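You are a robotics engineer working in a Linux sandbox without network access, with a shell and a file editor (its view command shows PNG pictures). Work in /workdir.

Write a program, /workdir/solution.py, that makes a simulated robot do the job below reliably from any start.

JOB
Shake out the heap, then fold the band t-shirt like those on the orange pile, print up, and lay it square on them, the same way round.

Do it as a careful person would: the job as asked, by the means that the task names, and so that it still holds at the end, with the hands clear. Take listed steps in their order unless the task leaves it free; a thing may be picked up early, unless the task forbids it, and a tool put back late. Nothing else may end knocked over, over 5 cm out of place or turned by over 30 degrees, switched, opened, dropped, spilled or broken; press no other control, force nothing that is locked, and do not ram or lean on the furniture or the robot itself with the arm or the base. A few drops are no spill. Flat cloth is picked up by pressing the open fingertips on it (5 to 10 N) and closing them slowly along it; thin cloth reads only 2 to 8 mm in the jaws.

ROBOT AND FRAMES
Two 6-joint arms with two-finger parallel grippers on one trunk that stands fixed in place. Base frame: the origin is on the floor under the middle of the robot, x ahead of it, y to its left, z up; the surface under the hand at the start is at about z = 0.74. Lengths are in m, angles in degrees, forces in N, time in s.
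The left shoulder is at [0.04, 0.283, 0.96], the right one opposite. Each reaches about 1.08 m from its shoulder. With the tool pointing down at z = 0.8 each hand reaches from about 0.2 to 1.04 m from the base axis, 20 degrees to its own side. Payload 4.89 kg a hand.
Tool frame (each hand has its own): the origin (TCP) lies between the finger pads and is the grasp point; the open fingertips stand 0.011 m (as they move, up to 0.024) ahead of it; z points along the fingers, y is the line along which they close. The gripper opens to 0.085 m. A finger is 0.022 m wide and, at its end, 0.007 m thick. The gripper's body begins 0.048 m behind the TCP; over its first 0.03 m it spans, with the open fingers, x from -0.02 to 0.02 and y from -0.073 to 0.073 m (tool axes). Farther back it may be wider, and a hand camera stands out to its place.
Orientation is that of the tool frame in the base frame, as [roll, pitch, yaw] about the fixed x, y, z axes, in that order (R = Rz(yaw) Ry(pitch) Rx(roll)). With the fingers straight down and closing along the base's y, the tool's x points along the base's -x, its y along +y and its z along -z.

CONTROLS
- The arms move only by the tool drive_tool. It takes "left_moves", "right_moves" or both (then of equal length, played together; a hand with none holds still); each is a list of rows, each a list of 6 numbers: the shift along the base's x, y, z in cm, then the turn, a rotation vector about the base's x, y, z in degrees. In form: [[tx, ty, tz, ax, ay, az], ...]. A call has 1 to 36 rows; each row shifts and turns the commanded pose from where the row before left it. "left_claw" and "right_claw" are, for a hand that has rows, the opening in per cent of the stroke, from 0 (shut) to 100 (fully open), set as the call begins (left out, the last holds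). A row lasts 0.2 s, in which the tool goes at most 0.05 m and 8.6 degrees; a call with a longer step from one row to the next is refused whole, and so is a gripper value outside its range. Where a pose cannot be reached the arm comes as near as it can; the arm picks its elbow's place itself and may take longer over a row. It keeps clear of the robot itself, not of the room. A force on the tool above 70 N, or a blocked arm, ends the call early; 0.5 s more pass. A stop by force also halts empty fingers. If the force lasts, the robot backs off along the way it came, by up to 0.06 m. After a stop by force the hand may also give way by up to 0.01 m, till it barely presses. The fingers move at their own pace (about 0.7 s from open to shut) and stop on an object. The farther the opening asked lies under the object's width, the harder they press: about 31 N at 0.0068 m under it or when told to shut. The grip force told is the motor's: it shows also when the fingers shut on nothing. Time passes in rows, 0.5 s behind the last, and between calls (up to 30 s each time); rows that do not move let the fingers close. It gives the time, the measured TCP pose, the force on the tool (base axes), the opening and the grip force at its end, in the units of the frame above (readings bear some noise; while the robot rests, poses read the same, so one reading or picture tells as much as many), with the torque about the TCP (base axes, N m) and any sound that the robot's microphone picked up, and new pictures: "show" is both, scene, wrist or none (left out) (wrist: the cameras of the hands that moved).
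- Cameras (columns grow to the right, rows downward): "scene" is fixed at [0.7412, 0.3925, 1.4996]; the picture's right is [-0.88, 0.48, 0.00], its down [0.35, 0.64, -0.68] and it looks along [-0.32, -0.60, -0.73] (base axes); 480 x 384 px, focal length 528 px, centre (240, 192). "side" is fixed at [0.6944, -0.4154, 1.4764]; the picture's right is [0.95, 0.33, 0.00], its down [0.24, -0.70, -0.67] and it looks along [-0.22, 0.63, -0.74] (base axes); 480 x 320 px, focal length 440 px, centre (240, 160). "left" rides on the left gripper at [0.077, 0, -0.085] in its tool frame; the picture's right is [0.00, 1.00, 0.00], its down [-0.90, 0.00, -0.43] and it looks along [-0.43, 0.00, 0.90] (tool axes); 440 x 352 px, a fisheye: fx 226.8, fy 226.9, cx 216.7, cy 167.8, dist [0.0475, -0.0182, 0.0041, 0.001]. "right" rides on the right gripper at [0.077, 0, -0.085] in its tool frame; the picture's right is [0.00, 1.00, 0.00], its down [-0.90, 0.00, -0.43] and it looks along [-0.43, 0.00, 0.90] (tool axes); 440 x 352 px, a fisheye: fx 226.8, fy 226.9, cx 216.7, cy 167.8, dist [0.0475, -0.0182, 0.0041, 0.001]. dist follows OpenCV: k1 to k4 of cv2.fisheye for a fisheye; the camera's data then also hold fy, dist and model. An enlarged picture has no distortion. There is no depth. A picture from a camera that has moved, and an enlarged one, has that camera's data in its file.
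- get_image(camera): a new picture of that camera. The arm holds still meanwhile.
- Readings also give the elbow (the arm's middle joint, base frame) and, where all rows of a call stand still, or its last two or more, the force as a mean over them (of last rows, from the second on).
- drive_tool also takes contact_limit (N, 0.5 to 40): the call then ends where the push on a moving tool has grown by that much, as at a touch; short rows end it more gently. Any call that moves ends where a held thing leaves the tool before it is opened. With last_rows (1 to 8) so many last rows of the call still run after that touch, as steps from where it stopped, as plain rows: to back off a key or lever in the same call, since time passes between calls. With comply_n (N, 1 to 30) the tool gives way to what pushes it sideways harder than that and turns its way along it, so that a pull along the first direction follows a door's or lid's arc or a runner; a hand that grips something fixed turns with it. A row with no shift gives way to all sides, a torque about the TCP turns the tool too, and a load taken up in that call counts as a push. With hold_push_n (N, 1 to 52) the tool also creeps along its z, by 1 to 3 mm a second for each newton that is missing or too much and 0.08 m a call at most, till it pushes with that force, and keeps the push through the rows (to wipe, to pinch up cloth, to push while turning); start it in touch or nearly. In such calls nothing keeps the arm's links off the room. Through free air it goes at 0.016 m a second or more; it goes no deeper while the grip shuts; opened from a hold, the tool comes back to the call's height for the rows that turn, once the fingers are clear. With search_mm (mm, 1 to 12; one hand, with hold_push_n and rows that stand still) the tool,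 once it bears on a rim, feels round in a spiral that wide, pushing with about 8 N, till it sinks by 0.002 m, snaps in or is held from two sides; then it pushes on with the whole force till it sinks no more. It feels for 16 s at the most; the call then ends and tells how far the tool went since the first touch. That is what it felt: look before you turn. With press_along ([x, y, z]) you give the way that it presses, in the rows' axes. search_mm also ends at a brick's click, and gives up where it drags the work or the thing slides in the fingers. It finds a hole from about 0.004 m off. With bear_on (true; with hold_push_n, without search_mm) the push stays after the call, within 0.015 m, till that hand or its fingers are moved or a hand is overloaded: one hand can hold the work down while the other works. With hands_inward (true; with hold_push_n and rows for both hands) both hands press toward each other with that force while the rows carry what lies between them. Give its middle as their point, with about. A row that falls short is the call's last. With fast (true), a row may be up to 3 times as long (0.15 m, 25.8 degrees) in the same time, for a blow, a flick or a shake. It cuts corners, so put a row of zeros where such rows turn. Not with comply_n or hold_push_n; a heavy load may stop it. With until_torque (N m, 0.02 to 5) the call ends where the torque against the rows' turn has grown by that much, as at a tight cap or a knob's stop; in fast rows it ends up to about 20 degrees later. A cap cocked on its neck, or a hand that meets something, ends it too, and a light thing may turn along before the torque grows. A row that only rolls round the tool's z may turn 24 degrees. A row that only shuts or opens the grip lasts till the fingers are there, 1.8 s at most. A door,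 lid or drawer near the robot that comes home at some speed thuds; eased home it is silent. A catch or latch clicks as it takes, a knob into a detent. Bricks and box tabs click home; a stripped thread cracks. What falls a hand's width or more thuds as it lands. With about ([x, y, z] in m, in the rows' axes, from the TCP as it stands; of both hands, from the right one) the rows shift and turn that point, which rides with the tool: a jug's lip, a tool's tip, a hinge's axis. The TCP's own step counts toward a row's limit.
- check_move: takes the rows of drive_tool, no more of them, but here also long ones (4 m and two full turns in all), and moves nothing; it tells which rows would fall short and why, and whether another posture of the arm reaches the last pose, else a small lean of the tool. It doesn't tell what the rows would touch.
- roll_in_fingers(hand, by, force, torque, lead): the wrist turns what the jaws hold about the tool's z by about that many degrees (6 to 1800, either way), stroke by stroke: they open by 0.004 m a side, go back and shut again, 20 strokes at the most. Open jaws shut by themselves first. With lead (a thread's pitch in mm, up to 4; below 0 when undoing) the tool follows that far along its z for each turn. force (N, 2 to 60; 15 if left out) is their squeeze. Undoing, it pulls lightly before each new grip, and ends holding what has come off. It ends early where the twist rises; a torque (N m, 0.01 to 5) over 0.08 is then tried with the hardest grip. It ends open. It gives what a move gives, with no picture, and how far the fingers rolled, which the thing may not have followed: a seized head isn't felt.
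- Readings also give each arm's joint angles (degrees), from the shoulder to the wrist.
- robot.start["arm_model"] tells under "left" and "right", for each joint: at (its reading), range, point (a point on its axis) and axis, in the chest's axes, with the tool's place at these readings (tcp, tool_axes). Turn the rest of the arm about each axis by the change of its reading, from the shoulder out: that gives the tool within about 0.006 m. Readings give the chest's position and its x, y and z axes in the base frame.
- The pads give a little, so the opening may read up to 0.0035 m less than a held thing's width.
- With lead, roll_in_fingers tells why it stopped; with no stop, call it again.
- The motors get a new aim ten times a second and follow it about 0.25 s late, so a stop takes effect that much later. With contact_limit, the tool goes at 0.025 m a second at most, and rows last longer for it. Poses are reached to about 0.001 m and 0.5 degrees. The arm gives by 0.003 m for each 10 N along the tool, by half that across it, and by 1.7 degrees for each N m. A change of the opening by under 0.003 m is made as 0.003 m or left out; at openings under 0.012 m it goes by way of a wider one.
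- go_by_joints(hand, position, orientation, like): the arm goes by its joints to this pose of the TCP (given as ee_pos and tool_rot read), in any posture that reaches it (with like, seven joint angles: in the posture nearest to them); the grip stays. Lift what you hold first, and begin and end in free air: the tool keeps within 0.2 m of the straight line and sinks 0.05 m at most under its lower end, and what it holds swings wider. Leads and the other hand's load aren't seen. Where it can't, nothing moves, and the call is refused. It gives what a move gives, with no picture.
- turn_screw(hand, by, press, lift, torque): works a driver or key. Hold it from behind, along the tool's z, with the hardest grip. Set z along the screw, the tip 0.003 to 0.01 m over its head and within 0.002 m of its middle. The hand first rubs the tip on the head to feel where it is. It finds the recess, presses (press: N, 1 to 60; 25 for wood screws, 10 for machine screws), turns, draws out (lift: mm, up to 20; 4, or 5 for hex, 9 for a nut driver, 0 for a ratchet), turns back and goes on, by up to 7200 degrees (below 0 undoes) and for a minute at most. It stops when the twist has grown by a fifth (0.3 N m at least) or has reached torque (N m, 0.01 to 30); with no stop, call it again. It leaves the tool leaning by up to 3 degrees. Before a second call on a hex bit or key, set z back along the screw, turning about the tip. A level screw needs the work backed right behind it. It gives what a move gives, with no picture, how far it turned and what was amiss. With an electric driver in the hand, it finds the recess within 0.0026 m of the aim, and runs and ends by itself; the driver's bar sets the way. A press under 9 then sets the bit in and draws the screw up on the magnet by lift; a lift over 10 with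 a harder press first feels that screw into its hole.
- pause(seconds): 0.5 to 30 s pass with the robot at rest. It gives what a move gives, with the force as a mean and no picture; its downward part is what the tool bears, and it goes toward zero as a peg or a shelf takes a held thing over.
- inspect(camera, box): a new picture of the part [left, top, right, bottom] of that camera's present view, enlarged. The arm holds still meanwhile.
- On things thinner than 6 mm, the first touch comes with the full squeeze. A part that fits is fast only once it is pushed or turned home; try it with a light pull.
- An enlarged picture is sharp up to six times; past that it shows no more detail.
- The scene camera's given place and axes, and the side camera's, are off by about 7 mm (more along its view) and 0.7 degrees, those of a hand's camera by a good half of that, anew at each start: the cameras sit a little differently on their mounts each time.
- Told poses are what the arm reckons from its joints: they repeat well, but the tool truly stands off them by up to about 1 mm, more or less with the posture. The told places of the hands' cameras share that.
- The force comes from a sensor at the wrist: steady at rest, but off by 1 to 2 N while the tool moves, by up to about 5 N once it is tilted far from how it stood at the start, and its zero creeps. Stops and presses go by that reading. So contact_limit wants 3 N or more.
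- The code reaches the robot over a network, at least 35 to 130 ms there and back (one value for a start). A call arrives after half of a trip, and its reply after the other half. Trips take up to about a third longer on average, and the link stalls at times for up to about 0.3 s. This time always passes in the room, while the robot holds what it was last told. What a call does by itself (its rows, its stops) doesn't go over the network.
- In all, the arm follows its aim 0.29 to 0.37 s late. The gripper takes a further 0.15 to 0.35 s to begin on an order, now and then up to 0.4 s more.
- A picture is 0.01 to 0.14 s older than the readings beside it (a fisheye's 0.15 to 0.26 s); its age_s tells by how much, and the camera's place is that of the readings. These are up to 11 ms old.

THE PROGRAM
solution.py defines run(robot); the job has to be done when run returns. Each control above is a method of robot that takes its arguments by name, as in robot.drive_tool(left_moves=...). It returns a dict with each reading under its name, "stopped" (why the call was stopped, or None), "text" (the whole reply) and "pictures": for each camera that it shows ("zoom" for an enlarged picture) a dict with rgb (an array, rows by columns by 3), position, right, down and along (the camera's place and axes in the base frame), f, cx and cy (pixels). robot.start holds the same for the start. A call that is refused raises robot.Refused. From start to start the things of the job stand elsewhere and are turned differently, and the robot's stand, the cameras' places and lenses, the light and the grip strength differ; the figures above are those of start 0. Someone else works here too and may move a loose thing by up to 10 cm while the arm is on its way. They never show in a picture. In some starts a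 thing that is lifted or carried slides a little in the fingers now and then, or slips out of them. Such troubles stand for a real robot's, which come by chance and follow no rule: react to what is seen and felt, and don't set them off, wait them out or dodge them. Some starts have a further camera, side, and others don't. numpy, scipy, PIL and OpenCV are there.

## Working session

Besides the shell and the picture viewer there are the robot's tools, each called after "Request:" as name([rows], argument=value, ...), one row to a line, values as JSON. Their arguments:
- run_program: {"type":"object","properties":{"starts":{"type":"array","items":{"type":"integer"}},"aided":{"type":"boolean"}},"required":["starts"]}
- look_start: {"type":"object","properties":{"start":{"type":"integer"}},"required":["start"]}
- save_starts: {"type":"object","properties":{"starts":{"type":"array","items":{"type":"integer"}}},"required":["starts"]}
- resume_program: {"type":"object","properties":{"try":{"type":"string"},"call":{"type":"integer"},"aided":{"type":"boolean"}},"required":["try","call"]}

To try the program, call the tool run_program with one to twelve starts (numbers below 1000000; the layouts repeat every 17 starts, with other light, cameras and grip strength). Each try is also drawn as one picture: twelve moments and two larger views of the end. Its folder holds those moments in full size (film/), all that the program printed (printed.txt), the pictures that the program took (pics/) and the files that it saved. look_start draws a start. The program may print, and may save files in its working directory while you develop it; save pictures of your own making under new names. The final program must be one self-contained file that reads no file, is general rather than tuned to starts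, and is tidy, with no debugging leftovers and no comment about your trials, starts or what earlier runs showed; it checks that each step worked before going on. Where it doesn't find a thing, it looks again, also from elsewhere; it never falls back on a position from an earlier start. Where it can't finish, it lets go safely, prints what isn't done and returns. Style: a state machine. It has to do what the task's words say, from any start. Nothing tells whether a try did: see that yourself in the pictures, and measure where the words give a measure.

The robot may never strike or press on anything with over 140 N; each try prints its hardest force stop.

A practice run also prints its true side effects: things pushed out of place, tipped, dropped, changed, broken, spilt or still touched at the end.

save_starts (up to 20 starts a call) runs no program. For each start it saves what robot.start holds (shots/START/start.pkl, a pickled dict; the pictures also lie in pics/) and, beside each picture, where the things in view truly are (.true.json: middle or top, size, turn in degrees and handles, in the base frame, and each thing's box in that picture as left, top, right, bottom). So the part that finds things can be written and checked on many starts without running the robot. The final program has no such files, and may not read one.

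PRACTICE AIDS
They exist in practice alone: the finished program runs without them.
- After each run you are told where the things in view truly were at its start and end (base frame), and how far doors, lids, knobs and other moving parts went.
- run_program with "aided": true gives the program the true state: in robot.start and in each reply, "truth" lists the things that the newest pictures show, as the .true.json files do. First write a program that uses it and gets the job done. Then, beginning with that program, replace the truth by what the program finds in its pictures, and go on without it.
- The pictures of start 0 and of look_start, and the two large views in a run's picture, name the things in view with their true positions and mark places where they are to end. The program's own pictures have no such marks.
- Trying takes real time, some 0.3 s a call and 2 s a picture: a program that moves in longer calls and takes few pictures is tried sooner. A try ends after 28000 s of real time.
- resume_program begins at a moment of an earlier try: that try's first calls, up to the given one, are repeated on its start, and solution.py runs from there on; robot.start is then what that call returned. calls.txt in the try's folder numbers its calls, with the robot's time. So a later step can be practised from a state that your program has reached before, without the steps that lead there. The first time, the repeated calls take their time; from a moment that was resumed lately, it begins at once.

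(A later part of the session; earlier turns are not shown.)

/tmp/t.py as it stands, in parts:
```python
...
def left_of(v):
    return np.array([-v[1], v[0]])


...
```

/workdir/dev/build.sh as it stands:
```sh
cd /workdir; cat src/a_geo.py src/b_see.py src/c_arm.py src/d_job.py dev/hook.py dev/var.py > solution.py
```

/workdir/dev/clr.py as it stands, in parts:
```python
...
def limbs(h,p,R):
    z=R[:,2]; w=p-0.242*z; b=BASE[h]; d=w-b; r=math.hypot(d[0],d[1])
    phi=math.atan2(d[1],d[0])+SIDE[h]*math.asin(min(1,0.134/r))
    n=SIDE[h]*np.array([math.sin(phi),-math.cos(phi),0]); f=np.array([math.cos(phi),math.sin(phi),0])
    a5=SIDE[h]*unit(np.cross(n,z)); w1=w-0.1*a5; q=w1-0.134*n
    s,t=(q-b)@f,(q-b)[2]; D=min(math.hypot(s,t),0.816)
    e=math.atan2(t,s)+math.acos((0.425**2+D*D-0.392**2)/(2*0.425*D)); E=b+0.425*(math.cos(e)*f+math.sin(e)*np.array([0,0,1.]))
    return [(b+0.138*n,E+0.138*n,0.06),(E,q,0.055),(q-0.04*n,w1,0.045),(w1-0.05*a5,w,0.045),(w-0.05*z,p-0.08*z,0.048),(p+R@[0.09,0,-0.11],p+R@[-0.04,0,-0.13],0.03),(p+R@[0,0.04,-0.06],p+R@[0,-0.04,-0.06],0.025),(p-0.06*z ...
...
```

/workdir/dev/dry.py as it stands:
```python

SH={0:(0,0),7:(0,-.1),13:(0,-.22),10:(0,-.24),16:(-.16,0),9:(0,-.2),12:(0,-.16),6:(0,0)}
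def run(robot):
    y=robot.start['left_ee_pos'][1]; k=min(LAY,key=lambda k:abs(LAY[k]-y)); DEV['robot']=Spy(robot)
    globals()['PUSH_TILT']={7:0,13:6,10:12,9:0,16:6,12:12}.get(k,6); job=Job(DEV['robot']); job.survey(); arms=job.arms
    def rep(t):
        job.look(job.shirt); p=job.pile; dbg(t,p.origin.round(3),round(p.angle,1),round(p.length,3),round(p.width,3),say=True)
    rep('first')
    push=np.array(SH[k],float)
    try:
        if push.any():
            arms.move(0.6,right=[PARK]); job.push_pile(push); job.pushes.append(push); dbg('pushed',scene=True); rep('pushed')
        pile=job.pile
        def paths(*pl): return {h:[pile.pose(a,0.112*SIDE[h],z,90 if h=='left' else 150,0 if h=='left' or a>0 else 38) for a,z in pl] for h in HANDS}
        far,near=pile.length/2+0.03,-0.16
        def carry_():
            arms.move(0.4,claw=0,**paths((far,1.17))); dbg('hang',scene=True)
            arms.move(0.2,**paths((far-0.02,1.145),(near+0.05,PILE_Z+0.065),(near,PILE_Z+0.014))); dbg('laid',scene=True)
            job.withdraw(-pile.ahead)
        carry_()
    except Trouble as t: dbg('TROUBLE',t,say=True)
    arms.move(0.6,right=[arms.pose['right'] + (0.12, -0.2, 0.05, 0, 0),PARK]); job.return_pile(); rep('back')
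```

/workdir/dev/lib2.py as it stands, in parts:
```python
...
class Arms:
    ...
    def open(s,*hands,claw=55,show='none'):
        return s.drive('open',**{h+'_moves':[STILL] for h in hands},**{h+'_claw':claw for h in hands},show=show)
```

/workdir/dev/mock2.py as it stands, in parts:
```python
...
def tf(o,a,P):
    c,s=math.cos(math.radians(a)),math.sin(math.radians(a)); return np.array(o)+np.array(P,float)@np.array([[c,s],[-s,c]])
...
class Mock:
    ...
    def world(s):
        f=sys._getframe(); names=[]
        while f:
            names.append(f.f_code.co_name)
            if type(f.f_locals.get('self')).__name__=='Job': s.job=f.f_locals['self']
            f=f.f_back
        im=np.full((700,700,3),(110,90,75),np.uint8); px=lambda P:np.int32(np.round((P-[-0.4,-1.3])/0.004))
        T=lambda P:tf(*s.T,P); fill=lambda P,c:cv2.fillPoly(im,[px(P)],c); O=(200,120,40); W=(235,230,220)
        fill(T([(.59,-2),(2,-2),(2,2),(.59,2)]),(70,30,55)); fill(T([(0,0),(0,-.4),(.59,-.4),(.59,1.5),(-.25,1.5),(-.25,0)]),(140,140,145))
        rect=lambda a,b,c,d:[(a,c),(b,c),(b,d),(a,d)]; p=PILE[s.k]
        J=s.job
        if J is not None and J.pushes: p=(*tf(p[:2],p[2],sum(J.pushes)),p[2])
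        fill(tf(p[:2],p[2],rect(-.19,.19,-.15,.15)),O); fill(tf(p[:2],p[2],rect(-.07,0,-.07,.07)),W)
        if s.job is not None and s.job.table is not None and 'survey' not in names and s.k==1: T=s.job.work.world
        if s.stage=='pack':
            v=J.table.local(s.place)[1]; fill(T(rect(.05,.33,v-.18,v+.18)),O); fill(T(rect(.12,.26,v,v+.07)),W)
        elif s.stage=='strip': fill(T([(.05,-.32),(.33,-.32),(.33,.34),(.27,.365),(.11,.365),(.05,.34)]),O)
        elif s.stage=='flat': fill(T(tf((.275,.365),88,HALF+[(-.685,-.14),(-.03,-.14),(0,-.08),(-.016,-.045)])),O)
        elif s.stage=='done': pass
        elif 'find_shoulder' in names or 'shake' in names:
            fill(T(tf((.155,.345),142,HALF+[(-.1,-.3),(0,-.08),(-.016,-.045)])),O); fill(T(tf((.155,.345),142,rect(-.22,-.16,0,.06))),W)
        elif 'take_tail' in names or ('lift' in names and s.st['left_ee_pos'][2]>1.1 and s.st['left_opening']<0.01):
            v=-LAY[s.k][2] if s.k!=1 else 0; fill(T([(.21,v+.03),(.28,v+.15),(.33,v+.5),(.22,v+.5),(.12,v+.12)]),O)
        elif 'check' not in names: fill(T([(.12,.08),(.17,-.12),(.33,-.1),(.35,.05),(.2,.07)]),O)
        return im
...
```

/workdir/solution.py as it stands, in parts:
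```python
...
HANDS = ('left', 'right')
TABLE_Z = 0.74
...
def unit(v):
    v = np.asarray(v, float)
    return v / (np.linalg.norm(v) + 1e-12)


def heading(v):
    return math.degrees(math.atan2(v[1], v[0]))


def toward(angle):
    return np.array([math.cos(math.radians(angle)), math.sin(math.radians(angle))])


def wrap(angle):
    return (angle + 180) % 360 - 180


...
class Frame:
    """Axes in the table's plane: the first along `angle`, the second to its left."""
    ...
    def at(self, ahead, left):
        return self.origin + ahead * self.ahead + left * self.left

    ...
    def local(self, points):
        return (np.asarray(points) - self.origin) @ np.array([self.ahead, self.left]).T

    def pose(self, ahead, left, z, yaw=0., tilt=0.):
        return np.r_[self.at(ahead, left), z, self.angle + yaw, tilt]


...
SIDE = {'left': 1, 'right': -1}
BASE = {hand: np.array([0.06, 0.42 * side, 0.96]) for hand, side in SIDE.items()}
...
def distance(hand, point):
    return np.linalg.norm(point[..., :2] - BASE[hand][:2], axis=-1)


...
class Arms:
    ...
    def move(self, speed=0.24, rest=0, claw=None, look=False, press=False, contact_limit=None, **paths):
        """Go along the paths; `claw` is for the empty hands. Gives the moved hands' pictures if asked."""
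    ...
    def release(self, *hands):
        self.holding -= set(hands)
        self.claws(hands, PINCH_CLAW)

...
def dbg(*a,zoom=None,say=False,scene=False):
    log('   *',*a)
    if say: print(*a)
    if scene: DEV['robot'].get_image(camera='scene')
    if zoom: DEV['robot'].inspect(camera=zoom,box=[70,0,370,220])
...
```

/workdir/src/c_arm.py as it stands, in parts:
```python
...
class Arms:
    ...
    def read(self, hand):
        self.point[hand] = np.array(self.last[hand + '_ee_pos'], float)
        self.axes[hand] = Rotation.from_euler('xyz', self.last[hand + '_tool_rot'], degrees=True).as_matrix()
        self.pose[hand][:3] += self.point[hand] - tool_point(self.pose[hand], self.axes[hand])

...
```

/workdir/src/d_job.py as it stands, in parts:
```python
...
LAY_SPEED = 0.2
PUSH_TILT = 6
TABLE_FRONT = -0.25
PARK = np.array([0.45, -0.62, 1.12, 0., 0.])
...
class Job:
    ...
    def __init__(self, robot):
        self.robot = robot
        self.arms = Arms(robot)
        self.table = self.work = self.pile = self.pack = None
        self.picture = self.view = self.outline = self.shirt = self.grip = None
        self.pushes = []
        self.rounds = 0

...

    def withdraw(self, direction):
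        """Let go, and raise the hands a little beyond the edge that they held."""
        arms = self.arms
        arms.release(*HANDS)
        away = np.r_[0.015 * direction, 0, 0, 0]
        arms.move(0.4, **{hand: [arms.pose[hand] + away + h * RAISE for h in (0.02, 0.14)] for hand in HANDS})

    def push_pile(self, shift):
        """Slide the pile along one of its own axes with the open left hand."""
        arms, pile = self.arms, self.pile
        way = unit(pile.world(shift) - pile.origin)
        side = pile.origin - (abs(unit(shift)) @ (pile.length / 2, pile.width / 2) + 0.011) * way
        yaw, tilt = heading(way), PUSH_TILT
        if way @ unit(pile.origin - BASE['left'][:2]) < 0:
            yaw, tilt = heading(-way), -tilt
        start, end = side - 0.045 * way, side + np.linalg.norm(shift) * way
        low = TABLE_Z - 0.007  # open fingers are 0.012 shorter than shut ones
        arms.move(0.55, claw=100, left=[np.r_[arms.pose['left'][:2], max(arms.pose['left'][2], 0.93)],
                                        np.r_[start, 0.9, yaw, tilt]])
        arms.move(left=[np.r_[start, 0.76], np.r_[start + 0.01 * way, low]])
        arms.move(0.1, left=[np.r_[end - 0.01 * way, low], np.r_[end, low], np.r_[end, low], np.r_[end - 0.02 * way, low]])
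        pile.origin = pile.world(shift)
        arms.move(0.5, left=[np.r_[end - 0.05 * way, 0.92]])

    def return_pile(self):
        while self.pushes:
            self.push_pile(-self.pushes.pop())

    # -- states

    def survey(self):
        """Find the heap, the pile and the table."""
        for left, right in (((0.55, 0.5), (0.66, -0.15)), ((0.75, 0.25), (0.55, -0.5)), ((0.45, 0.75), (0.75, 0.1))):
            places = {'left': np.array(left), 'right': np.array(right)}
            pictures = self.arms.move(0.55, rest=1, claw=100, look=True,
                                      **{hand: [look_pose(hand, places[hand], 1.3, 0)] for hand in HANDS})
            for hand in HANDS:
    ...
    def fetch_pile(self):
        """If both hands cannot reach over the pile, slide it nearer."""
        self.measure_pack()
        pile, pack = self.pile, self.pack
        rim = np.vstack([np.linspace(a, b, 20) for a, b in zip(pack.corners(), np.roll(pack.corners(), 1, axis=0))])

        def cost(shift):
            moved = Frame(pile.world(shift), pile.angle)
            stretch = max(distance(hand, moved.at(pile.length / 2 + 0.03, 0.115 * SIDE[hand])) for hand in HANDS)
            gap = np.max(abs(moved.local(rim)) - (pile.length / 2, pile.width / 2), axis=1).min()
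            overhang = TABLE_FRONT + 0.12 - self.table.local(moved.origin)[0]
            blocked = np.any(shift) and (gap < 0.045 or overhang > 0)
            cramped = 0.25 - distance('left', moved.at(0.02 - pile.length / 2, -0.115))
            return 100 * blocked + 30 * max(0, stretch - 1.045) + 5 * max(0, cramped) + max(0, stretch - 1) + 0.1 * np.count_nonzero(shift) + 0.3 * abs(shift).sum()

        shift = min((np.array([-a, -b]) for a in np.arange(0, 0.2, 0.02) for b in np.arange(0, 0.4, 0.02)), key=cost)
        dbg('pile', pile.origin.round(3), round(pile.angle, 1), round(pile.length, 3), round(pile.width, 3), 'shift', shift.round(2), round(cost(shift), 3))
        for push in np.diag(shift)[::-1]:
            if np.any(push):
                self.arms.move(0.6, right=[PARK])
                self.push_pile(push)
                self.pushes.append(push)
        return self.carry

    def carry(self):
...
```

Request:
run_program(starts=[0,7,13,10,16,9,12], aided=true)

```text
start 0: the program ran to its end; ended at 22 s after 11 calls; force stops 0; side effects: none; picture: runs/008_start0/film.png
truly, at the start (base frame, m): band t-shirt middle [0.707, -0.049, 0.784], its own corners (two of the hem, then the upper outer ends) [[0.708, 0.045, 0.744], [0.725, -0.061, 0.742], [0.587, 0.043, 0.752], [0.773, 0.013, 0.741]], the middle of its top edge [0.665, -0.156, 0.744], 12% lying open
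truly, at the end (base frame, m): band t-shirt middle [0.707, -0.049, 0.784], its own corners (two of the hem, then the upper outer ends) [[0.708, 0.045, 0.744], [0.725, -0.061, 0.742], [0.587, 0.043, 0.752], [0.773, 0.013, 0.741]], the middle of its top edge [0.665, -0.156, 0.744], 12% lying open; folded band t-shirt middle [0.483, 0.584, 0.769], turned -107.0 degrees; folded band t-shirt middle [0.497, 0.593, 0.749], turned -110.0 degrees
first [0.474 0.59 ] -17.7 0.342 0.272
back [0.475 0.589] -17.7 0.344 0.272

start 7: the program crashed; ended at 30 s after 20 calls; force stops 0; side effects: tee pile was pushed out of place; picture: runs/008_start7/film.png
truly, at the start (base frame, m): band t-shirt middle [0.706, 0.147, 0.784], its own corners (two of the hem, then the upper outer ends) [[0.686, 0.239, 0.744], [0.727, 0.139, 0.742], [0.568, 0.21, 0.752], [0.757, 0.223, 0.741]], the middle of its top edge [0.689, 0.033, 0.744], 12% lying open
truly, at the end (base frame, m): band t-shirt middle [0.706, 0.147, 0.784], its own corners (two of the hem, then the upper outer ends) [[0.686, 0.239, 0.744], [0.727, 0.139, 0.742], [0.568, 0.21, 0.752], [0.757, 0.223, 0.741]], the middle of its top edge [0.689, 0.033, 0.744], 12% lying open; folded band t-shirt middle [0.444, 0.594, 0.769], turned -104.0 degrees; folded band t-shirt middle [0.459, 0.599, 0.749], turned -106.0 degrees
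first [0.464 0.698] -15.3 0.354 0.28
pushed [0.439 0.591] -13.1 0.352 0.281
TROUBLE a move ended early
Traceback (most recent call last):
  File "solution.py", line 984, in run
    arms.move(0.6,right=[arms.pose['right'] + (0.12, -0.2, 0.05, 0, 0),PARK]); job.return_pile(); rep('back')
    ~~~~~~~~~^^^^^^^^^^^^^^^^^^^^^^^^^^^^^^^^^^^^^^^^^^^^^^^^^^^^^^^^^^^^^^^^
  File "solution.py", line 431, in move
    return self.move(0.2, 1, claw, look, **goals)
           ~~~~~~~~~^^^^^^^^^^^^^^^^^^^^^^^^^^^^^
  File "solution.py", line 432, in move
    raise Trouble('a move ended early')
<run_path>.Trouble: a move ended early

start 13: the program ran to its end; ended at 47 s after 22 calls; force stops 0; side effects: none; picture: runs/008_start13/film.png
truly, at the start (base frame, m): band t-shirt middle [0.681, 0.043, 0.784], its own corners (two of the hem, then the upper outer ends) [[0.677, 0.137, 0.744], [0.7, 0.032, 0.742], [0.556, 0.129, 0.752], [0.744, 0.109, 0.741]], the middle of its top edge [0.644, -0.066, 0.744], 12% lying open
truly, at the end (base frame, m): band t-shirt middle [0.681, 0.043, 0.784], its own corners (two of the hem, then the upper outer ends) [[0.677, 0.137, 0.744], [0.7, 0.032, 0.742], [0.556, 0.129, 0.752], [0.744, 0.109, 0.741]], the middle of its top edge [0.644, -0.066, 0.744], 12% lying open; folded band t-shirt middle [0.472, 0.727, 0.769], turned -88.0 degrees; folded band t-shirt middle [0.486, 0.728, 0.749], turned -90.0 degrees
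first [0.467 0.722] -0.7 0.349 0.277
pushed [0.469 0.504] 0.0 0.348 0.276
back [0.466 0.732] 1.9 0.348 0.278

start 10: the program ran to its end; ended at 50 s after 22 calls; force stops 0; side effects: none; picture: runs/008_start10/film.png
truly, at the start (base frame, m): band t-shirt middle [0.727, 0.054, 0.784], its own corners (two of the hem, then the upper outer ends) [[0.718, 0.147, 0.744], [0.747, 0.043, 0.742], [0.598, 0.132, 0.752], [0.786, 0.123, 0.741]], the middle of its top edge [0.697, -0.057, 0.744], 12% lying open; folded band t-shirt middle [0.531, 0.651, 0.769], turned -74.0 degrees; folded band t-shirt middle [0.543, 0.66, 0.749], turned -76.0 degrees
truly, at the end (base frame, m): band t-shirt middle [0.727, 0.054, 0.784], its own corners (two of the hem, then the upper outer ends) [[0.718, 0.147, 0.744], [0.747, 0.043, 0.742], [0.598, 0.132, 0.752], [0.786, 0.123, 0.741]], the middle of its top edge [0.697, -0.057, 0.744], 12% lying open; folded band t-shirt middle [0.525, 0.646, 0.769], turned -70.0 degrees; folded band t-shirt middle [0.535, 0.645, 0.749], turned -72.0 degrees
first [0.523 0.649] 15.4 0.349 0.277
pushed [0.591 0.415] 17.3 0.347 0.276
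back [0.515 0.641] 20.0 0.347 0.276

start 16: the program ran to its end; ended at 41 s after 22 calls; force stops 0; side effects: none; picture: runs/008_start16/film.png
truly, at the start (base frame, m): band t-shirt middle [0.825, -0.162, 0.784], its own corners (two of the hem, then the upper outer ends) [[0.836, -0.068, 0.744], [0.841, -0.177, 0.742], [0.716, -0.057, 0.752], [0.898, -0.108, 0.741]], the middle of its top edge [0.771, -0.264, 0.744], 12% lying open; folded band t-shirt middle [0.674, 0.418, 0.769], turned -78.0 degrees
truly, at the end (base frame, m): band t-shirt middle [0.825, -0.162, 0.784], its own corners (two of the hem, then the upper outer ends) [[0.836, -0.068, 0.744], [0.841, -0.177, 0.742], [0.716, -0.057, 0.752], [0.898, -0.108, 0.741]], the middle of its top edge [0.771, -0.264, 0.744], 12% lying open; folded band t-shirt middle [0.652, 0.437, 0.769], turned -69.0 degrees; folded band t-shirt middle [0.647, 0.436, 0.749], turned -71.0 degrees
first [0.671 0.412] 11.4 0.352 0.281
pushed [0.498 0.374] 13.2 0.357 0.284
back [0.646 0.428] 21.3 0.359 0.281

start 9: the program ran to its end; ended at 47 s after 22 calls; force stops 0; side effects: none; picture: runs/008_start9/film.png
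truly, at the start (base frame, m): band t-shirt middle [0.705, -0.084, 0.784], its own corners (two of the hem, then the upper outer ends) [[0.687, 0.008, 0.744], [0.725, -0.093, 0.742], [0.569, -0.017, 0.752], [0.758, -0.01, 0.741]], the middle of its top edge [0.684, -0.197, 0.744], 12% lying open
truly, at the end (base frame, m): band t-shirt middle [0.705, -0.084, 0.784], its own corners (two of the hem, then the upper outer ends) [[0.687, 0.008, 0.744], [0.725, -0.093, 0.742], [0.569, -0.017, 0.752], [0.758, -0.01, 0.741]], the middle of its top edge [0.684, -0.197, 0.744], 12% lying open; folded band t-shirt middle [0.466, 0.578, 0.769], turned -69.0 degrees; folded band t-shirt middle [0.478, 0.573, 0.749], turned -71.0 degrees
first [0.461 0.57 ] 17.5 0.348 0.277
pushed [0.524 0.381] 18.9 0.347 0.276
back [0.452 0.581] 21.6 0.347 0.276

start 12: the program ran to its end; ended at 43 s after 23 calls; force stops 0; side effects: none; picture: runs/008_start12/film.png
truly, at the start (base frame, m): band t-shirt middle [0.727, 0.117, 0.784], its own corners (two of the hem, then the upper outer ends) [[0.735, 0.211, 0.744], [0.744, 0.103, 0.742], [0.614, 0.219, 0.752], [0.798, 0.174, 0.741]], the middle of its top edge [0.676, 0.014, 0.744], 12% lying open; folded band t-shirt middle [0.457, 0.669, 0.769], turned -94.0 degrees; folded band t-shirt middle [0.473, 0.668, 0.749], turned -96.0 degrees
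truly, at the end (base frame, m): band t-shirt middle [0.727, 0.117, 0.784], its own corners (two of the hem, then the upper outer ends) [[0.735, 0.211, 0.744], [0.744, 0.103, 0.742], [0.614, 0.219, 0.752], [0.798, 0.174, 0.741]], the middle of its top edge [0.676, 0.014, 0.744], 12% lying open; folded band t-shirt middle [0.452, 0.668, 0.769], turned -88.0 degrees; folded band t-shirt middle [0.468, 0.669, 0.749], turned -90.0 degrees
first [0.452 0.672] -3.5 0.35 0.28
pushed [0.451 0.511] -0.7 0.35 0.279
TROUBLE a move ended early
back [0.446 0.67 ] 2.1 0.349 0.278
```

```bash
cd /workdir; for k in 7 12 0; do echo == $k; grep -v '^      [TP]' runs/008_start$k/log.txt | cut -c1-520 | grep -A7 'hang'; done; grep -h 'push_pile' runs/008_start{16,13}/log.txt | cut -c1-200
```

```text
== 7
   * hang
[12] carry_/dbg get_image
[13] carry_ n14 clk 23.5 (+4.3) real 6 | l [0.3089, 0.737, 0.8156] F[0.8, 0.6, -0.2] op 0.0 ff 25.7 | r [0.268, 0.5088, 0.8183] F[-0.8, -0.2, -1.9] op 0.0 ff 26.7 
   * laid
[14] carry_/dbg get_image
[15] carry_/withdraw/release/claws n1 clk 25.1 (+1.6) real 2 | l [0.3089, 0.737, 0.8156] F[0.9, 0.5, -0.1] op 0.0468 ff 0.0 | r [0.2679, 0.5088, 0.8183] F[-0.7, -0.1, -2.0] op 0.0472 ff 0.0 
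[16] carry_/withdraw n3 clk 25.9 (+0.8) real 1 STOP stopped in row 2 (left hand): the arm was blocked (arm near the other arm); the commanded pose is now the measured one | l [0.3071, 0.7369, 0.8171] F[0.8, 0.7, 0.5] op 0.0468 ff 0.1 J[-71.4, 7.8, 0.0, 137.5, 145.1, 90.0, 5.5] | r [0.2658, 0.5091, 0.8199] F[-1.7, -0.1, -1.4] op 0.0472 ff 0.1 J[60.4, 70.5, 0.0, 35.7, 116.7, 53.2, -73.0] left hand out of reach, approached as far as the arm can: row 2 (row 2: the arm would meet the other arm; short by 0.049 m and 0.0 
[17] carry_/withdraw n5 clk 27.0 (+1.1) real 1 | l [0.3029, 0.7376, 0.8705] F[1.0, 0.2, -0.6] op 0.0468 ff 0.0 | r [0.264, 0.5097, 0.8539] F[-0.6, -0.1, -2.4] op 0.0472 ff 0.1 left hand out of reach, approached as far as the arm can: row 2 (row 2: the arm would meet the other arm; short by 0.016 m and 0.0 degrees) right hand out of reach, approached as far as the arm can: row 2 (row 2: the arm would meet the other arm; short by 0.035 m and 0.0 degrees) stops so far: 1
== 12
   * hang
[12] carry_/dbg get_image
[13] carry_ n14 clk 23.9 (+3.7) real 5 | l [0.2926, 0.6262, 0.8169] F[0.2, -0.2, 0.0] op 0.0 ff 16.2 | r [0.3015, 0.394, 0.818] F[-1.8, 0.5, 0.0] op 0.0 ff 17.3 
   * laid
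[14] carry_/dbg get_image
[15] carry_/withdraw/release/claws n1 clk 25.8 (+1.9) real 2 | l [0.2922, 0.6255, 0.8172] F[-0.1, -0.3, 0.1] op 0.0471 ff 0.0 | r [0.3016, 0.394, 0.8181] F[-1.8, -0.1, -0.4] op 0.0464 ff 0.0 
[16] carry_/withdraw n3 clk 27.3 (+1.5) real 2 | l [0.2779, 0.6264, 0.957] F[0.1, -0.4, 0.4] op 0.0471 ff 0.1 | r [0.2866, 0.3945, 0.9098] F[-2.0, -0.3, -0.5] op 0.0464 ff 0.0 right hand out of reach, approached as far as the arm can: row 3 (row 3: the arm would meet the other arm; short by 0.048 m and 0.0 degrees)
[17] carry_/withdraw n3 clk 28.2 (+0.9) real 1 | l [0.2782, 0.6265, 0.9584] F[-0.2, -0.5, -0.2] op 0.0471 ff 0.0 | r [0.2867, 0.3947, 0.9097] F[-1.6, -0.3, -0.4] op 0.0464 ff 0.1 right hand out of reach, approached as far as the arm can: row 1 (row 1: the arm would meet the other arm; short by 0.024 m and 0.0 degrees)
== 0
   * hang
[5] carry_/dbg get_image
[6] carry_ n14 clk 13.0 (+3.6) real 5 | l [0.3558, 0.7466, 0.816] F[-0.2, -0.3, 0.1] op 0.0 ff 25.1 | r [0.2967, 0.5219, 0.8187] F[-0.2, -0.7, 1.3] op 0.0 ff 23.4 
   * laid
[7] carry_/dbg get_image
[8] carry_/withdraw/release/claws n1 clk 14.7 (+1.7) real 2 | l [0.3554, 0.7459, 0.8157] F[-0.9, -0.6, 0.5] op 0.0468 ff 0.0 | r [0.2967, 0.5219, 0.8184] F[0.3, -0.7, 1.4] op 0.0468 ff 0.0 
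[9] carry_/withdraw n3 clk 16.1 (+1.4) real 2 | l [0.3412, 0.7504, 0.9559] F[-0.3, 0.3, 0.5] op 0.0468 ff 0.0 | r [0.2823, 0.5252, 0.9587] F[0.1, -0.7, 1.2] op 0.0468 ff 0.0 
[10]  n11 clk 19.0 (+2.9) real 3 | r [0.4505, -0.6194, 1.1435] F[0.0, -0.5, -0.6] op 0.0468 ff 0.1 
[5] push_pile n5 clk 8.2 (+1.7) real 2 | l [0.9007, 0.4583, 0.9234] F[0.5, -0.4, -0.5] op 0.0853 ff 0.1 
[6] push_pile n4 clk 9.7 (+1.5) real 2 | l [0.8909, 0.4563, 0.7573] F[0.6, -0.2, 0.0] op 0.0853 ff 0.0 
[7] push_pile n13 clk 12.9 (+3.2) real 7 | l [0.72, 0.4217, 0.7577] F[0.0, 0.0, -0.5] op 0.0853 ff 0.1 
[8] push_pile n2 clk 14.2 (+1.3) real 2 | l [0.7494, 0.427, 0.9441] F[0.5, 0.2, 0.3] op 0.0853 ff 0.0 
[18] return_pile/push_pile n5 clk 32.5 (+2.2) real 4 | l [0.2749, 0.3161, 0.9295] F[0.0, 0.2, 0.6] op 0.0853 ff 0.0 
[19] return_pile/push_pile n4 clk 34.0 (+1.5) real 2 | l [0.2853, 0.3188, 0.7629] F[0.4, 0.4, 1.2] op 0.0853 ff 0.0 
[20] return_pile/push_pile n13 clk 37.3 (+3.3) real 6 | l [0.4476, 0.3624, 0.7564] F[0.0, 0.5, -0.1] op 0.0853 ff 0.1 
[21] return_pile/push_pile n2 clk 38.5 (+1.2) real 2 | l [0.4178, 0.3551, 0.9441] F[-0.5, 0.0, -0.3] op 0.0853 ff 0.1 
[5] push_pile n5 clk 9.1 (+1.7) real 2 | l [0.4692, 0.9192, 0.9257] F[0.2, -0.2, 0.8] op 0.0851 ff 0.2 
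[6] push_pile n4 clk 10.5 (+1.4) real 2 | l [0.4692, 0.9093, 0.7574] F[0.2, 0.0, 0.7] op 0.0851 ff 0.1 
[7] push_pile n16 clk 14.4 (+3.9) real 6 | l [0.4665, 0.6753, 0.7571] F[0.2, -0.9, -0.7] op 0.0851 ff 0.0 
[8] push_pile n2 clk 15.4 (+1.0) real 1 | l [0.4669, 0.7055, 0.9442] F[0.0, 0.0, -0.5] op 0.0851 ff 0.1 
[18] return_pile/push_pile n5 clk 35.4 (+3.1) real 3 | l [0.4695, 0.3096, 0.9247] F[-0.2, -0.2, 0.0] op 0.0851 ff 0.1 
[19] return_pile/push_pile n4 clk 37.7 (+2.3) real 2 | l [0.4701, 0.3191, 0.7568] F[0.3, 0.3, 0.8] op 0.0851 ff 0.0 
[20] return_pile/push_pile n16 clk 41.5 (+3.8) real 6 | l [0.4695, 0.5534, 0.7568] F[0.8, -0.2, 0.0] op 0.0848 ff 0.1 
[21] return_pile/push_pile n2 clk 43.4 (+1.9) real 1 | l [0.4708, 0.5235, 0.9431] F[0.0, -0.1, -0.5] op 0.0848 ff 0.0 
```

```bash
cd /workdir/dev; cat > g2.py <<'E'
import sys,numpy as np
g={}; exec(open('/workdir/src/a_geo.py').read()+open('/workdir/src/b_see.py').read()+open('/workdir/src/c_arm.py').read(),g)
from clr import limbs,gap
def st(h,p,yaw,tilt,lean=0):
    A=g['tool_axes'](h,np.r_[p,yaw,tilt],lean); return limbs(h,np.array(p),A)
def allg(A,B):
    T=np.linspace(0,1,17)[:,None]; o=[]
    for i,(a,b,r) in enumerate(A):
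        for j,(c,d,s) in enumerate(B):
            o.append((round(float(np.linalg.norm((a+T*(b-a))[:,None]-(c+T*(d-c))[None],axis=2).min()-r-s),3),i,j))
    return sorted(o)[:5]
for L,ly,ll,R,ry,rt in [((0.3417,0.7505,0.8362),72.2,0,(0.2831,0.5241,0.834),117.2,35),((0.3277,0.7047,0.836),72.8,0,(0.2641,0.4804,0.8357),117.8,35),((0.3071,0.7369,0.8171),77,0,(0.2658,0.5091,0.8199),136.9,38),((0.2779,0.6264,0.957),89.3,0,(0.2866,0.3945,0.9098),149.3,38),((0.3412, 0.7504, 0.9559),72.3,0,(0.2823, 0.5252, 0.9587),132.3,38)]:
    print(allg(st('left',L,ly,0,ll),st('right',R,ry,rt)))
E
python g2.py
```

```text
[(0.02, 0, 2), (0.02, 0, 3), (0.045, 0, 4), (0.068, 0, 6), (0.071, 0, 5)]
[(0.015, 0, 4), (0.024, 0, 3), (0.029, 0, 2), (0.03, 0, 6), (0.033, 0, 5)]
[(0.04, 0, 3), (0.041, 0, 2), (0.051, 0, 4), (0.058, 0, 6), (0.059, 0, 5)]
[(0.028, 0, 6), (0.031, 0, 7), (0.032, 0, 4), (0.062, 0, 5), (0.089, 0, 3)]
[(0.039, 0, 3), (0.049, 0, 2), (0.055, 0, 6), (0.072, 0, 4), (0.094, 0, 5)]
```

```bash
cd /workdir; python - <<'E'
s=open('src/d_job.py').read()
a=s.index("    def withdraw(self, direction):"); b=s.index("    # -- states")
s=s[:a]+'''    def withdraw(self, direction):
        """Let go, raise the hands a little beyond the edge that they held, and draw them back along the fingers."""
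        arms = self.arms
        arms.release(*HANDS)
        clear = {hand: arms.pose[hand][:3] + np.r_[0.006 * direction, 0.025] for hand in HANDS}
        arms.move(0.4, **{hand: [clear[hand], clear[hand] - 0.13 * arms.axes[hand][:, 2]] for hand in HANDS})

    def push_pile(self, goal, angle):
        """Slide the pile to a place with the open left hand, whose fingertips keep it turned to `angle`."""
        arms, pile = self.arms, self.pile
        way = unit(goal - pile.origin)
        quarter = round(wrap(heading(way) - pile.angle) / 90)
        normal = toward(pile.angle + 90 * quarter)
        behind = ((pile.width if quarter % 2 else pile.length) / 2 + 0.011) / (way @ normal) * way
        yaw, tilt = angle + 90 * quarter, 6
        if normal @ (pile.origin - BASE['left'][:2]) < 0:
            yaw, tilt = yaw + 180, -tilt
        start, end = pile.origin - behind - 0.04 * normal, goal - behind
        low = TABLE_Z - 0.007  # open fingers are 0.012 shorter than shut ones
        arms.move(0.55, claw=100, left=[np.r_[arms.pose['left'][:2], max(arms.pose['left'][2], 0.93)],
                                        np.r_[start, 0.9, wrap(yaw), tilt]])
        arms.move(left=[np.r_[start, 0.76], np.r_[start + 0.01 * normal, low]])
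        arms.move(0.1, left=[np.r_[point, low] for point in (pile.origin - behind, end - 0.008 * way, end, end, end - 0.02 * normal)])
        pile.origin = goal
        arms.move(0.5, left=[np.r_[end - 0.05 * normal, 0.92]])

    def return_pile(self):
        """Slide the pile back to where it stood, allowing for the turn that it took on its way here."""
        if self.home:
            home, self.home = self.home, None
            self.push_pile(home.origin, home.angle - np.clip(wrap(self.pile.angle - home.angle), -4, 4))

'''+s[b:]
s=s.replace("        self.pushes = []\n","").replace("self.pile = self.pack = None","self.pile = self.home = self.pack = None").replace("PUSH_TILT = 6\n","")
a=s.index("        def cost(shift):"); b=s.index("        return self.carry\n")
s=s[:a]+'''        def cost(shift):
            moved = Frame(pile.world(shift), pile.angle)
            stretch = max(distance(hand, moved.at(pile.length / 2 + 0.03, 0.115 * SIDE[hand])) for hand in HANDS)
            room = min(distance('left', moved.at(0.02 - pile.length / 2, 0.115 * side)) for side in (1, -1))
            gap = np.max(abs(moved.local(rim)) - (pile.length / 2, pile.width / 2), axis=1).min()
            overhang = TABLE_FRONT + 0.14 - self.table.local(moved.origin)[0]
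            pushed = np.any(shift)
            return (100 * (pushed and (gap < 0.045 or overhang > 0)) + 0.12 * pushed + 0.2 * np.linalg.norm(shift)
                    + 30 * max(0, stretch - 1.05) + max(0, stretch - 1) + 30 * max(0, 0.25 - room) + max(0, 0.31 - room))

        shift = min((size * toward(angle + slant) for size in np.arange(0, 0.4, 0.02)
                     for angle in (-90, 180) for slant in (0, -8, 8, -16, 16, -24, 24)), key=cost)
        dbg('pile', pile.origin.round(3), round(pile.angle, 1), round(pile.length, 3), round(pile.width, 3), 'shift', shift.round(2), round(cost(shift), 3))
        if np.any(shift):
            self.arms.move(0.6, right=[PARK])
            self.home = self.home or Frame(pile.origin, pile.angle)
            self.push_pile(pile.world(shift), pile.angle)
'''+s[b:]
open('src/d_job.py','w').write(s)
s=open('dev/mock2.py').read()
s=s.replace("if J is not None and J.pushes: p=(*tf(p[:2],p[2],sum(J.pushes)),p[2])","if J is not None and J.home: p=(*(J.pile.origin+(0.005,0)),p[2])")
open('dev/mock2.py','w').write(s)
s=open('dev/dry.py').read()
s=s.replace("job.push_pile(push); job.pushes.append(push);","job.home=Frame(job.pile.origin,job.pile.angle); job.push_pile(job.pile.world(push),job.pile.angle);")
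s=s.replace("SH={0:(0,0),7:(0,-.1),13:(0,-.22),10:(0,-.24),16:(-.16,0),9:(0,-.2),12:(0,-.16),6:(0,0)}","SH={0:(0,0),7:(0.09,-.2),13:(0.06,-.24),10:(-.1,-.24),16:(-.14,-.06),9:(0.05,-.2),12:(0.08,-.2),6:(0,0)}")
open('dev/dry.py','w').write(s)
E
sh dev/build.sh; cd dev; python mock2.py 0 2 3 4 5 6 7 8 9 10 11 12 13 14 15 16 | grep -E 'clock|GAP|FAR|shift \['; cd ..;  cat dev/dry.py >> solution.py; cd dev; python mock2.py 0 7 13 10 16 9 12 | grep -E 'clock|GAP|FAR|pile'
```

```text
0 clock 99.5 cpu 1.2
    * pile [0.47  0.592] -17.7 0.365 0.286 shift [ 0. -0.] 0.161
2 clock 99.5 cpu 1.2
    * pile [0.467 0.507] 1.2 0.363 0.288 shift [ 0. -0.] 0.085
3 clock 118.8 cpu 1.2
    * pile [0.539 0.501] 11.8 0.364 0.289 shift [-0.02 -0.16] 0.155
4 clock 119.2 cpu 1.2
    * pile [0.443 0.536] 9.8 0.361 0.289 shift [ 0.07 -0.23] 0.168
5 clock 97.8 cpu 1.1
    * pile [0.479 0.366] -9.2 0.364 0.288 shift [ 0. -0.] 0.031
6 clock 99.3 cpu 1.1
    * pile [0.545 0.48 ] 0.0 0.357 0.288 shift [ 0. -0.] 0.047
7 clock 120.5 cpu 1.2
    * pile [0.462 0.699] -15.3 0.363 0.289 shift [ 0.15 -0.33] 0.195
8 clock 118.5 cpu 1.2
    * pile [0.485 0.676] -4.8 0.365 0.287 shift [ 0.07 -0.23] 0.168
9 clock 122.2 cpu 1.2
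    * pile [0.453 0.572] 17.0 0.363 0.288 shift [ 0.   -0.32] 0.184
10 clock 120.5 cpu 1.2
    * pile [0.515 0.648] 15.7 0.365 0.288 shift [-0.05 -0.34] 0.189
11 clock 115.2 cpu 1.2
    * pile [0.561 0.542] 0.0 0.363 0.282 shift [-0.03 -0.12] 0.144
12 clock 118.0 cpu 1.2
    * pile [0.448 0.672] -3.2 0.365 0.29 shift [ 0.11 -0.24] 0.172
13 clock 119.0 cpu 1.2
    * pile [0.461 0.723] 0.0 0.357 0.288 shift [ 0.04 -0.3 ] 0.186
14 clock 98.5 cpu 1.1
    * pile [0.521 0.402] 0.0 0.357 0.285 shift [ 0. -0.] 0.0
15 clock 119.8 cpu 1.3
    * pile [0.473 0.573] 18.0 0.362 0.289 shift [ 0.   -0.28] 0.18
16 clock 116.5 cpu 1.2
    [39] fold_length n26 clk 71.7 (+6. ... ff 20 GAP 0.029 (3, 5)
    * pile [0.669 0.418] 10.1 0.366 0.289 shift [-0.12  0.  ] 0.177
0 clock 17.9 cpu 0.2
7 clock 38.9 cpu 0.3
13 clock 40.3 cpu 0.4
10 clock 40.6 cpu 0.4
16 clock 37.0 cpu 0.3
9 clock 40.0 cpu 0.3
12 clock 39.5 cpu 0.3
```

Request:
run_program(starts=[0,7,13,10,16,12], aided=true)

```text
start 0: the program ran to its end; ended at 20 s after 11 calls; force stops 0; side effects: none; picture: runs/009_start0/film.png
truly, at the start (base frame, m): band t-shirt middle [0.707, -0.049, 0.784], its own corners (two of the hem, then the upper outer ends) [[0.708, 0.045, 0.744], [0.725, -0.061, 0.742], [0.587, 0.043, 0.752], [0.773, 0.013, 0.741]], the middle of its top edge [0.665, -0.156, 0.744], 12% lying open
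truly, at the end (base frame, m): band t-shirt middle [0.707, -0.049, 0.784], its own corners (two of the hem, then the upper outer ends) [[0.708, 0.045, 0.744], [0.725, -0.061, 0.742], [0.587, 0.043, 0.752], [0.773, 0.013, 0.741]], the middle of its top edge [0.665, -0.156, 0.744], 12% lying open; folded band t-shirt middle [0.483, 0.584, 0.769], turned -107.0 degrees; folded band t-shirt middle [0.497, 0.593, 0.749], turned -110.0 degrees
first [0.474 0.591] -17.7 0.343 0.271
back [0.474 0.589] -17.7 0.343 0.272

start 7: the program ran to its end; ended at 47 s after 22 calls; force stops 0; side effects: none; picture: runs/009_start7/film.png
truly, at the start (base frame, m): band t-shirt middle [0.706, 0.147, 0.784], its own corners (two of the hem, then the upper outer ends) [[0.686, 0.239, 0.744], [0.727, 0.139, 0.742], [0.568, 0.21, 0.752], [0.757, 0.223, 0.741]], the middle of its top edge [0.689, 0.033, 0.744], 12% lying open
truly, at the end (base frame, m): band t-shirt middle [0.706, 0.147, 0.784], its own corners (two of the hem, then the upper outer ends) [[0.686, 0.239, 0.744], [0.727, 0.139, 0.742], [0.568, 0.21, 0.752], [0.757, 0.223, 0.741]], the middle of its top edge [0.689, 0.033, 0.744], 12% lying open; folded band t-shirt middle [0.495, 0.692, 0.769], turned -106.0 degrees; folded band t-shirt middle [0.508, 0.692, 0.749], turned -107.0 degrees
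first [0.464 0.698] -15.2 0.354 0.28
pushed [0.474 0.483] -12.5 0.352 0.28
back [0.489 0.689] -14.6 0.352 0.281

start 13: the program ran to its end; ended at 49 s after 22 calls; force stops 0; side effects: none; picture: runs/009_start13/film.png
truly, at the start (base frame, m): band t-shirt middle [0.681, 0.043, 0.784], its own corners (two of the hem, then the upper outer ends) [[0.677, 0.137, 0.744], [0.7, 0.032, 0.742], [0.556, 0.129, 0.752], [0.744, 0.109, 0.741]], the middle of its top edge [0.644, -0.066, 0.744], 12% lying open
truly, at the end (base frame, m): band t-shirt middle [0.681, 0.043, 0.784], its own corners (two of the hem, then the upper outer ends) [[0.677, 0.137, 0.744], [0.7, 0.032, 0.742], [0.556, 0.129, 0.752], [0.744, 0.109, 0.741]], the middle of its top edge [0.644, -0.066, 0.744], 12% lying open; folded band t-shirt middle [0.484, 0.724, 0.769], turned -89.0 degrees; folded band t-shirt middle [0.501, 0.723, 0.749], turned -91.0 degrees
first [0.467 0.722] -0.7 0.349 0.277
pushed [0.518 0.484] 0.0 0.351 0.276
back [0.479 0.73 ] 0.0 0.351 0.276

start 10: the program ran to its end; ended at 45 s after 22 calls; force stops 0; side effects: none; picture: runs/009_start10/film.png
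truly, at the start (base frame, m): band t-shirt middle [0.727, 0.054, 0.784], its own corners (two of the hem, then the upper outer ends) [[0.718, 0.147, 0.744], [0.747, 0.043, 0.742], [0.598, 0.132, 0.752], [0.786, 0.123, 0.741]], the middle of its top edge [0.697, -0.057, 0.744], 12% lying open; folded band t-shirt middle [0.531, 0.651, 0.769], turned -74.0 degrees; folded band t-shirt middle [0.543, 0.66, 0.749], turned -76.0 degrees
truly, at the end (base frame, m): band t-shirt middle [0.727, 0.054, 0.784], its own corners (two of the hem, then the upper outer ends) [[0.718, 0.147, 0.744], [0.747, 0.043, 0.742], [0.598, 0.132, 0.752], [0.786, 0.123, 0.741]], the middle of its top edge [0.697, -0.057, 0.744], 12% lying open; folded band t-shirt middle [0.524, 0.649, 0.769], turned -75.0 degrees; folded band t-shirt middle [0.535, 0.651, 0.749], turned -76.0 degrees
first [0.523 0.649] 15.4 0.349 0.277
pushed [0.515 0.393] 17.4 0.346 0.276
back [0.514 0.644] 16.3 0.346 0.276

start 16: the program ran to its end; ended at 42 s after 22 calls; force stops 0; side effects: none; picture: runs/009_start16/film.png
truly, at the start (base frame, m): band t-shirt middle [0.825, -0.162, 0.784], its own corners (two of the hem, then the upper outer ends) [[0.836, -0.068, 0.744], [0.841, -0.177, 0.742], [0.716, -0.057, 0.752], [0.898, -0.108, 0.741]], the middle of its top edge [0.771, -0.264, 0.744], 12% lying open; folded band t-shirt middle [0.674, 0.418, 0.769], turned -78.0 degrees
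truly, at the end (base frame, m): band t-shirt middle [0.825, -0.162, 0.784], its own corners (two of the hem, then the upper outer ends) [[0.836, -0.068, 0.744], [0.841, -0.177, 0.742], [0.716, -0.057, 0.752], [0.898, -0.108, 0.741]], the middle of its top edge [0.771, -0.264, 0.744], 12% lying open; folded band t-shirt middle [0.66, 0.443, 0.769], turned -73.0 degrees; folded band t-shirt middle [0.666, 0.45, 0.749], turned -75.0 degrees
first [0.671 0.413] 11.9 0.352 0.28
pushed [0.52  0.357] 3.7 0.355 0.283
back [0.656 0.436] 17.2 0.352 0.281

start 12: the program ran to its end; ended at 44 s after 22 calls; force stops 0; side effects: none; picture: runs/009_start12/film.png
truly, at the start (base frame, m): band t-shirt middle [0.727, 0.117, 0.784], its own corners (two of the hem, then the upper outer ends) [[0.735, 0.211, 0.744], [0.744, 0.103, 0.742], [0.614, 0.219, 0.752], [0.798, 0.174, 0.741]], the middle of its top edge [0.676, 0.014, 0.744], 12% lying open; folded band t-shirt middle [0.457, 0.669, 0.769], turned -94.0 degrees; folded band t-shirt middle [0.473, 0.668, 0.749], turned -96.0 degrees
truly, at the end (base frame, m): band t-shirt middle [0.727, 0.117, 0.784], its own corners (two of the hem, then the upper outer ends) [[0.735, 0.211, 0.744], [0.744, 0.103, 0.742], [0.614, 0.219, 0.752], [0.798, 0.174, 0.741]], the middle of its top edge [0.676, 0.014, 0.744], 12% lying open; folded band t-shirt middle [0.478, 0.672, 0.769], turned -94.0 degrees; folded band t-shirt middle [0.496, 0.665, 0.749], turned -96.0 degrees
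first [0.452 0.672] -3.4 0.35 0.28
pushed [0.502 0.466] -0.7 0.351 0.279
back [0.472 0.674] -2.5 0.349 0.28
```

```bash
cd /workdir; python - <<'E'
s=open('src/d_job.py').read()
s=s.replace("""        start, end = pile.origin - behind - 0.04 * normal, goal - behind
""","""        slip = 0.25 * left_of(normal) * (left_of(normal) @ (goal - pile.origin))
        start, end = pile.origin - behind - 0.04 * normal, goal - behind + slip
""")
s=s.replace("+ 0.2 * np.linalg.norm(shift)\n","+ 0.2 * np.linalg.norm(shift) + 0.2 * abs(shift).min()\n")
open('src/d_job.py','w').write(s)
E
sh dev/build.sh; cd dev; python mock2.py 0 2 3 4 5 6 7 8 9 10 11 12 13 14 15 16 | grep -E 'clock|GAP|FAR|shift \['
```

```text
0 clock 99.5 cpu 1.0
    * pile [0.47  0.592] -17.7 0.365 0.286 shift [ 0. -0.] 0.161
2 clock 99.5 cpu 1.0
    * pile [0.467 0.507] 1.2 0.363 0.288 shift [ 0. -0.] 0.085
3 clock 118.8 cpu 1.1
    * pile [0.539 0.501] 11.8 0.364 0.289 shift [-0.02 -0.16] 0.159
4 clock 119.2 cpu 1.1
    * pile [0.443 0.536] 9.8 0.361 0.289 shift [ 0.07 -0.23] 0.182
5 clock 97.8 cpu 1.0
    * pile [0.479 0.366] -9.2 0.364 0.288 shift [ 0. -0.] 0.031
6 clock 99.3 cpu 1.1
    * pile [0.545 0.48 ] 0.0 0.357 0.288 shift [ 0. -0.] 0.047
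7 clock 121.2 cpu 1.2
    * pile [0.462 0.699] -15.3 0.363 0.289 shift [ 0.15 -0.33] 0.224
8 clock 118.5 cpu 1.2
    * pile [0.485 0.676] -4.8 0.365 0.287 shift [ 0.07 -0.23] 0.181
9 clock 122.2 cpu 1.2
    * pile [0.453 0.572] 17.0 0.363 0.288 shift [ 0.   -0.32] 0.184
10 clock 120.5 cpu 1.2
    * pile [0.515 0.648] 15.7 0.365 0.288 shift [-0.05 -0.34] 0.198
11 clock 115.2 cpu 1.2
    * pile [0.561 0.542] 0.0 0.363 0.282 shift [-0.03 -0.12] 0.151
12 clock 118.2 cpu 1.2
    * pile [0.448 0.672] -3.2 0.365 0.29 shift [ 0.08 -0.27] 0.192
13 clock 119.0 cpu 1.2
    * pile [0.461 0.723] 0.0 0.357 0.288 shift [ 0.04 -0.3 ] 0.194
14 clock 98.5 cpu 1.1
    * pile [0.521 0.402] 0.0 0.357 0.285 shift [ 0. -0.] 0.0
15 clock 119.8 cpu 1.2
    * pile [0.473 0.573] 18.0 0.362 0.289 shift [ 0.   -0.28] 0.18
16 clock 116.5 cpu 1.2
    [39] fold_length n26 clk 71.7 (+6. ... ff 20 GAP 0.029 (3, 5)
    * pile [0.669 0.418] 10.1 0.366 0.289 shift [-0.12  0.  ] 0.177
```

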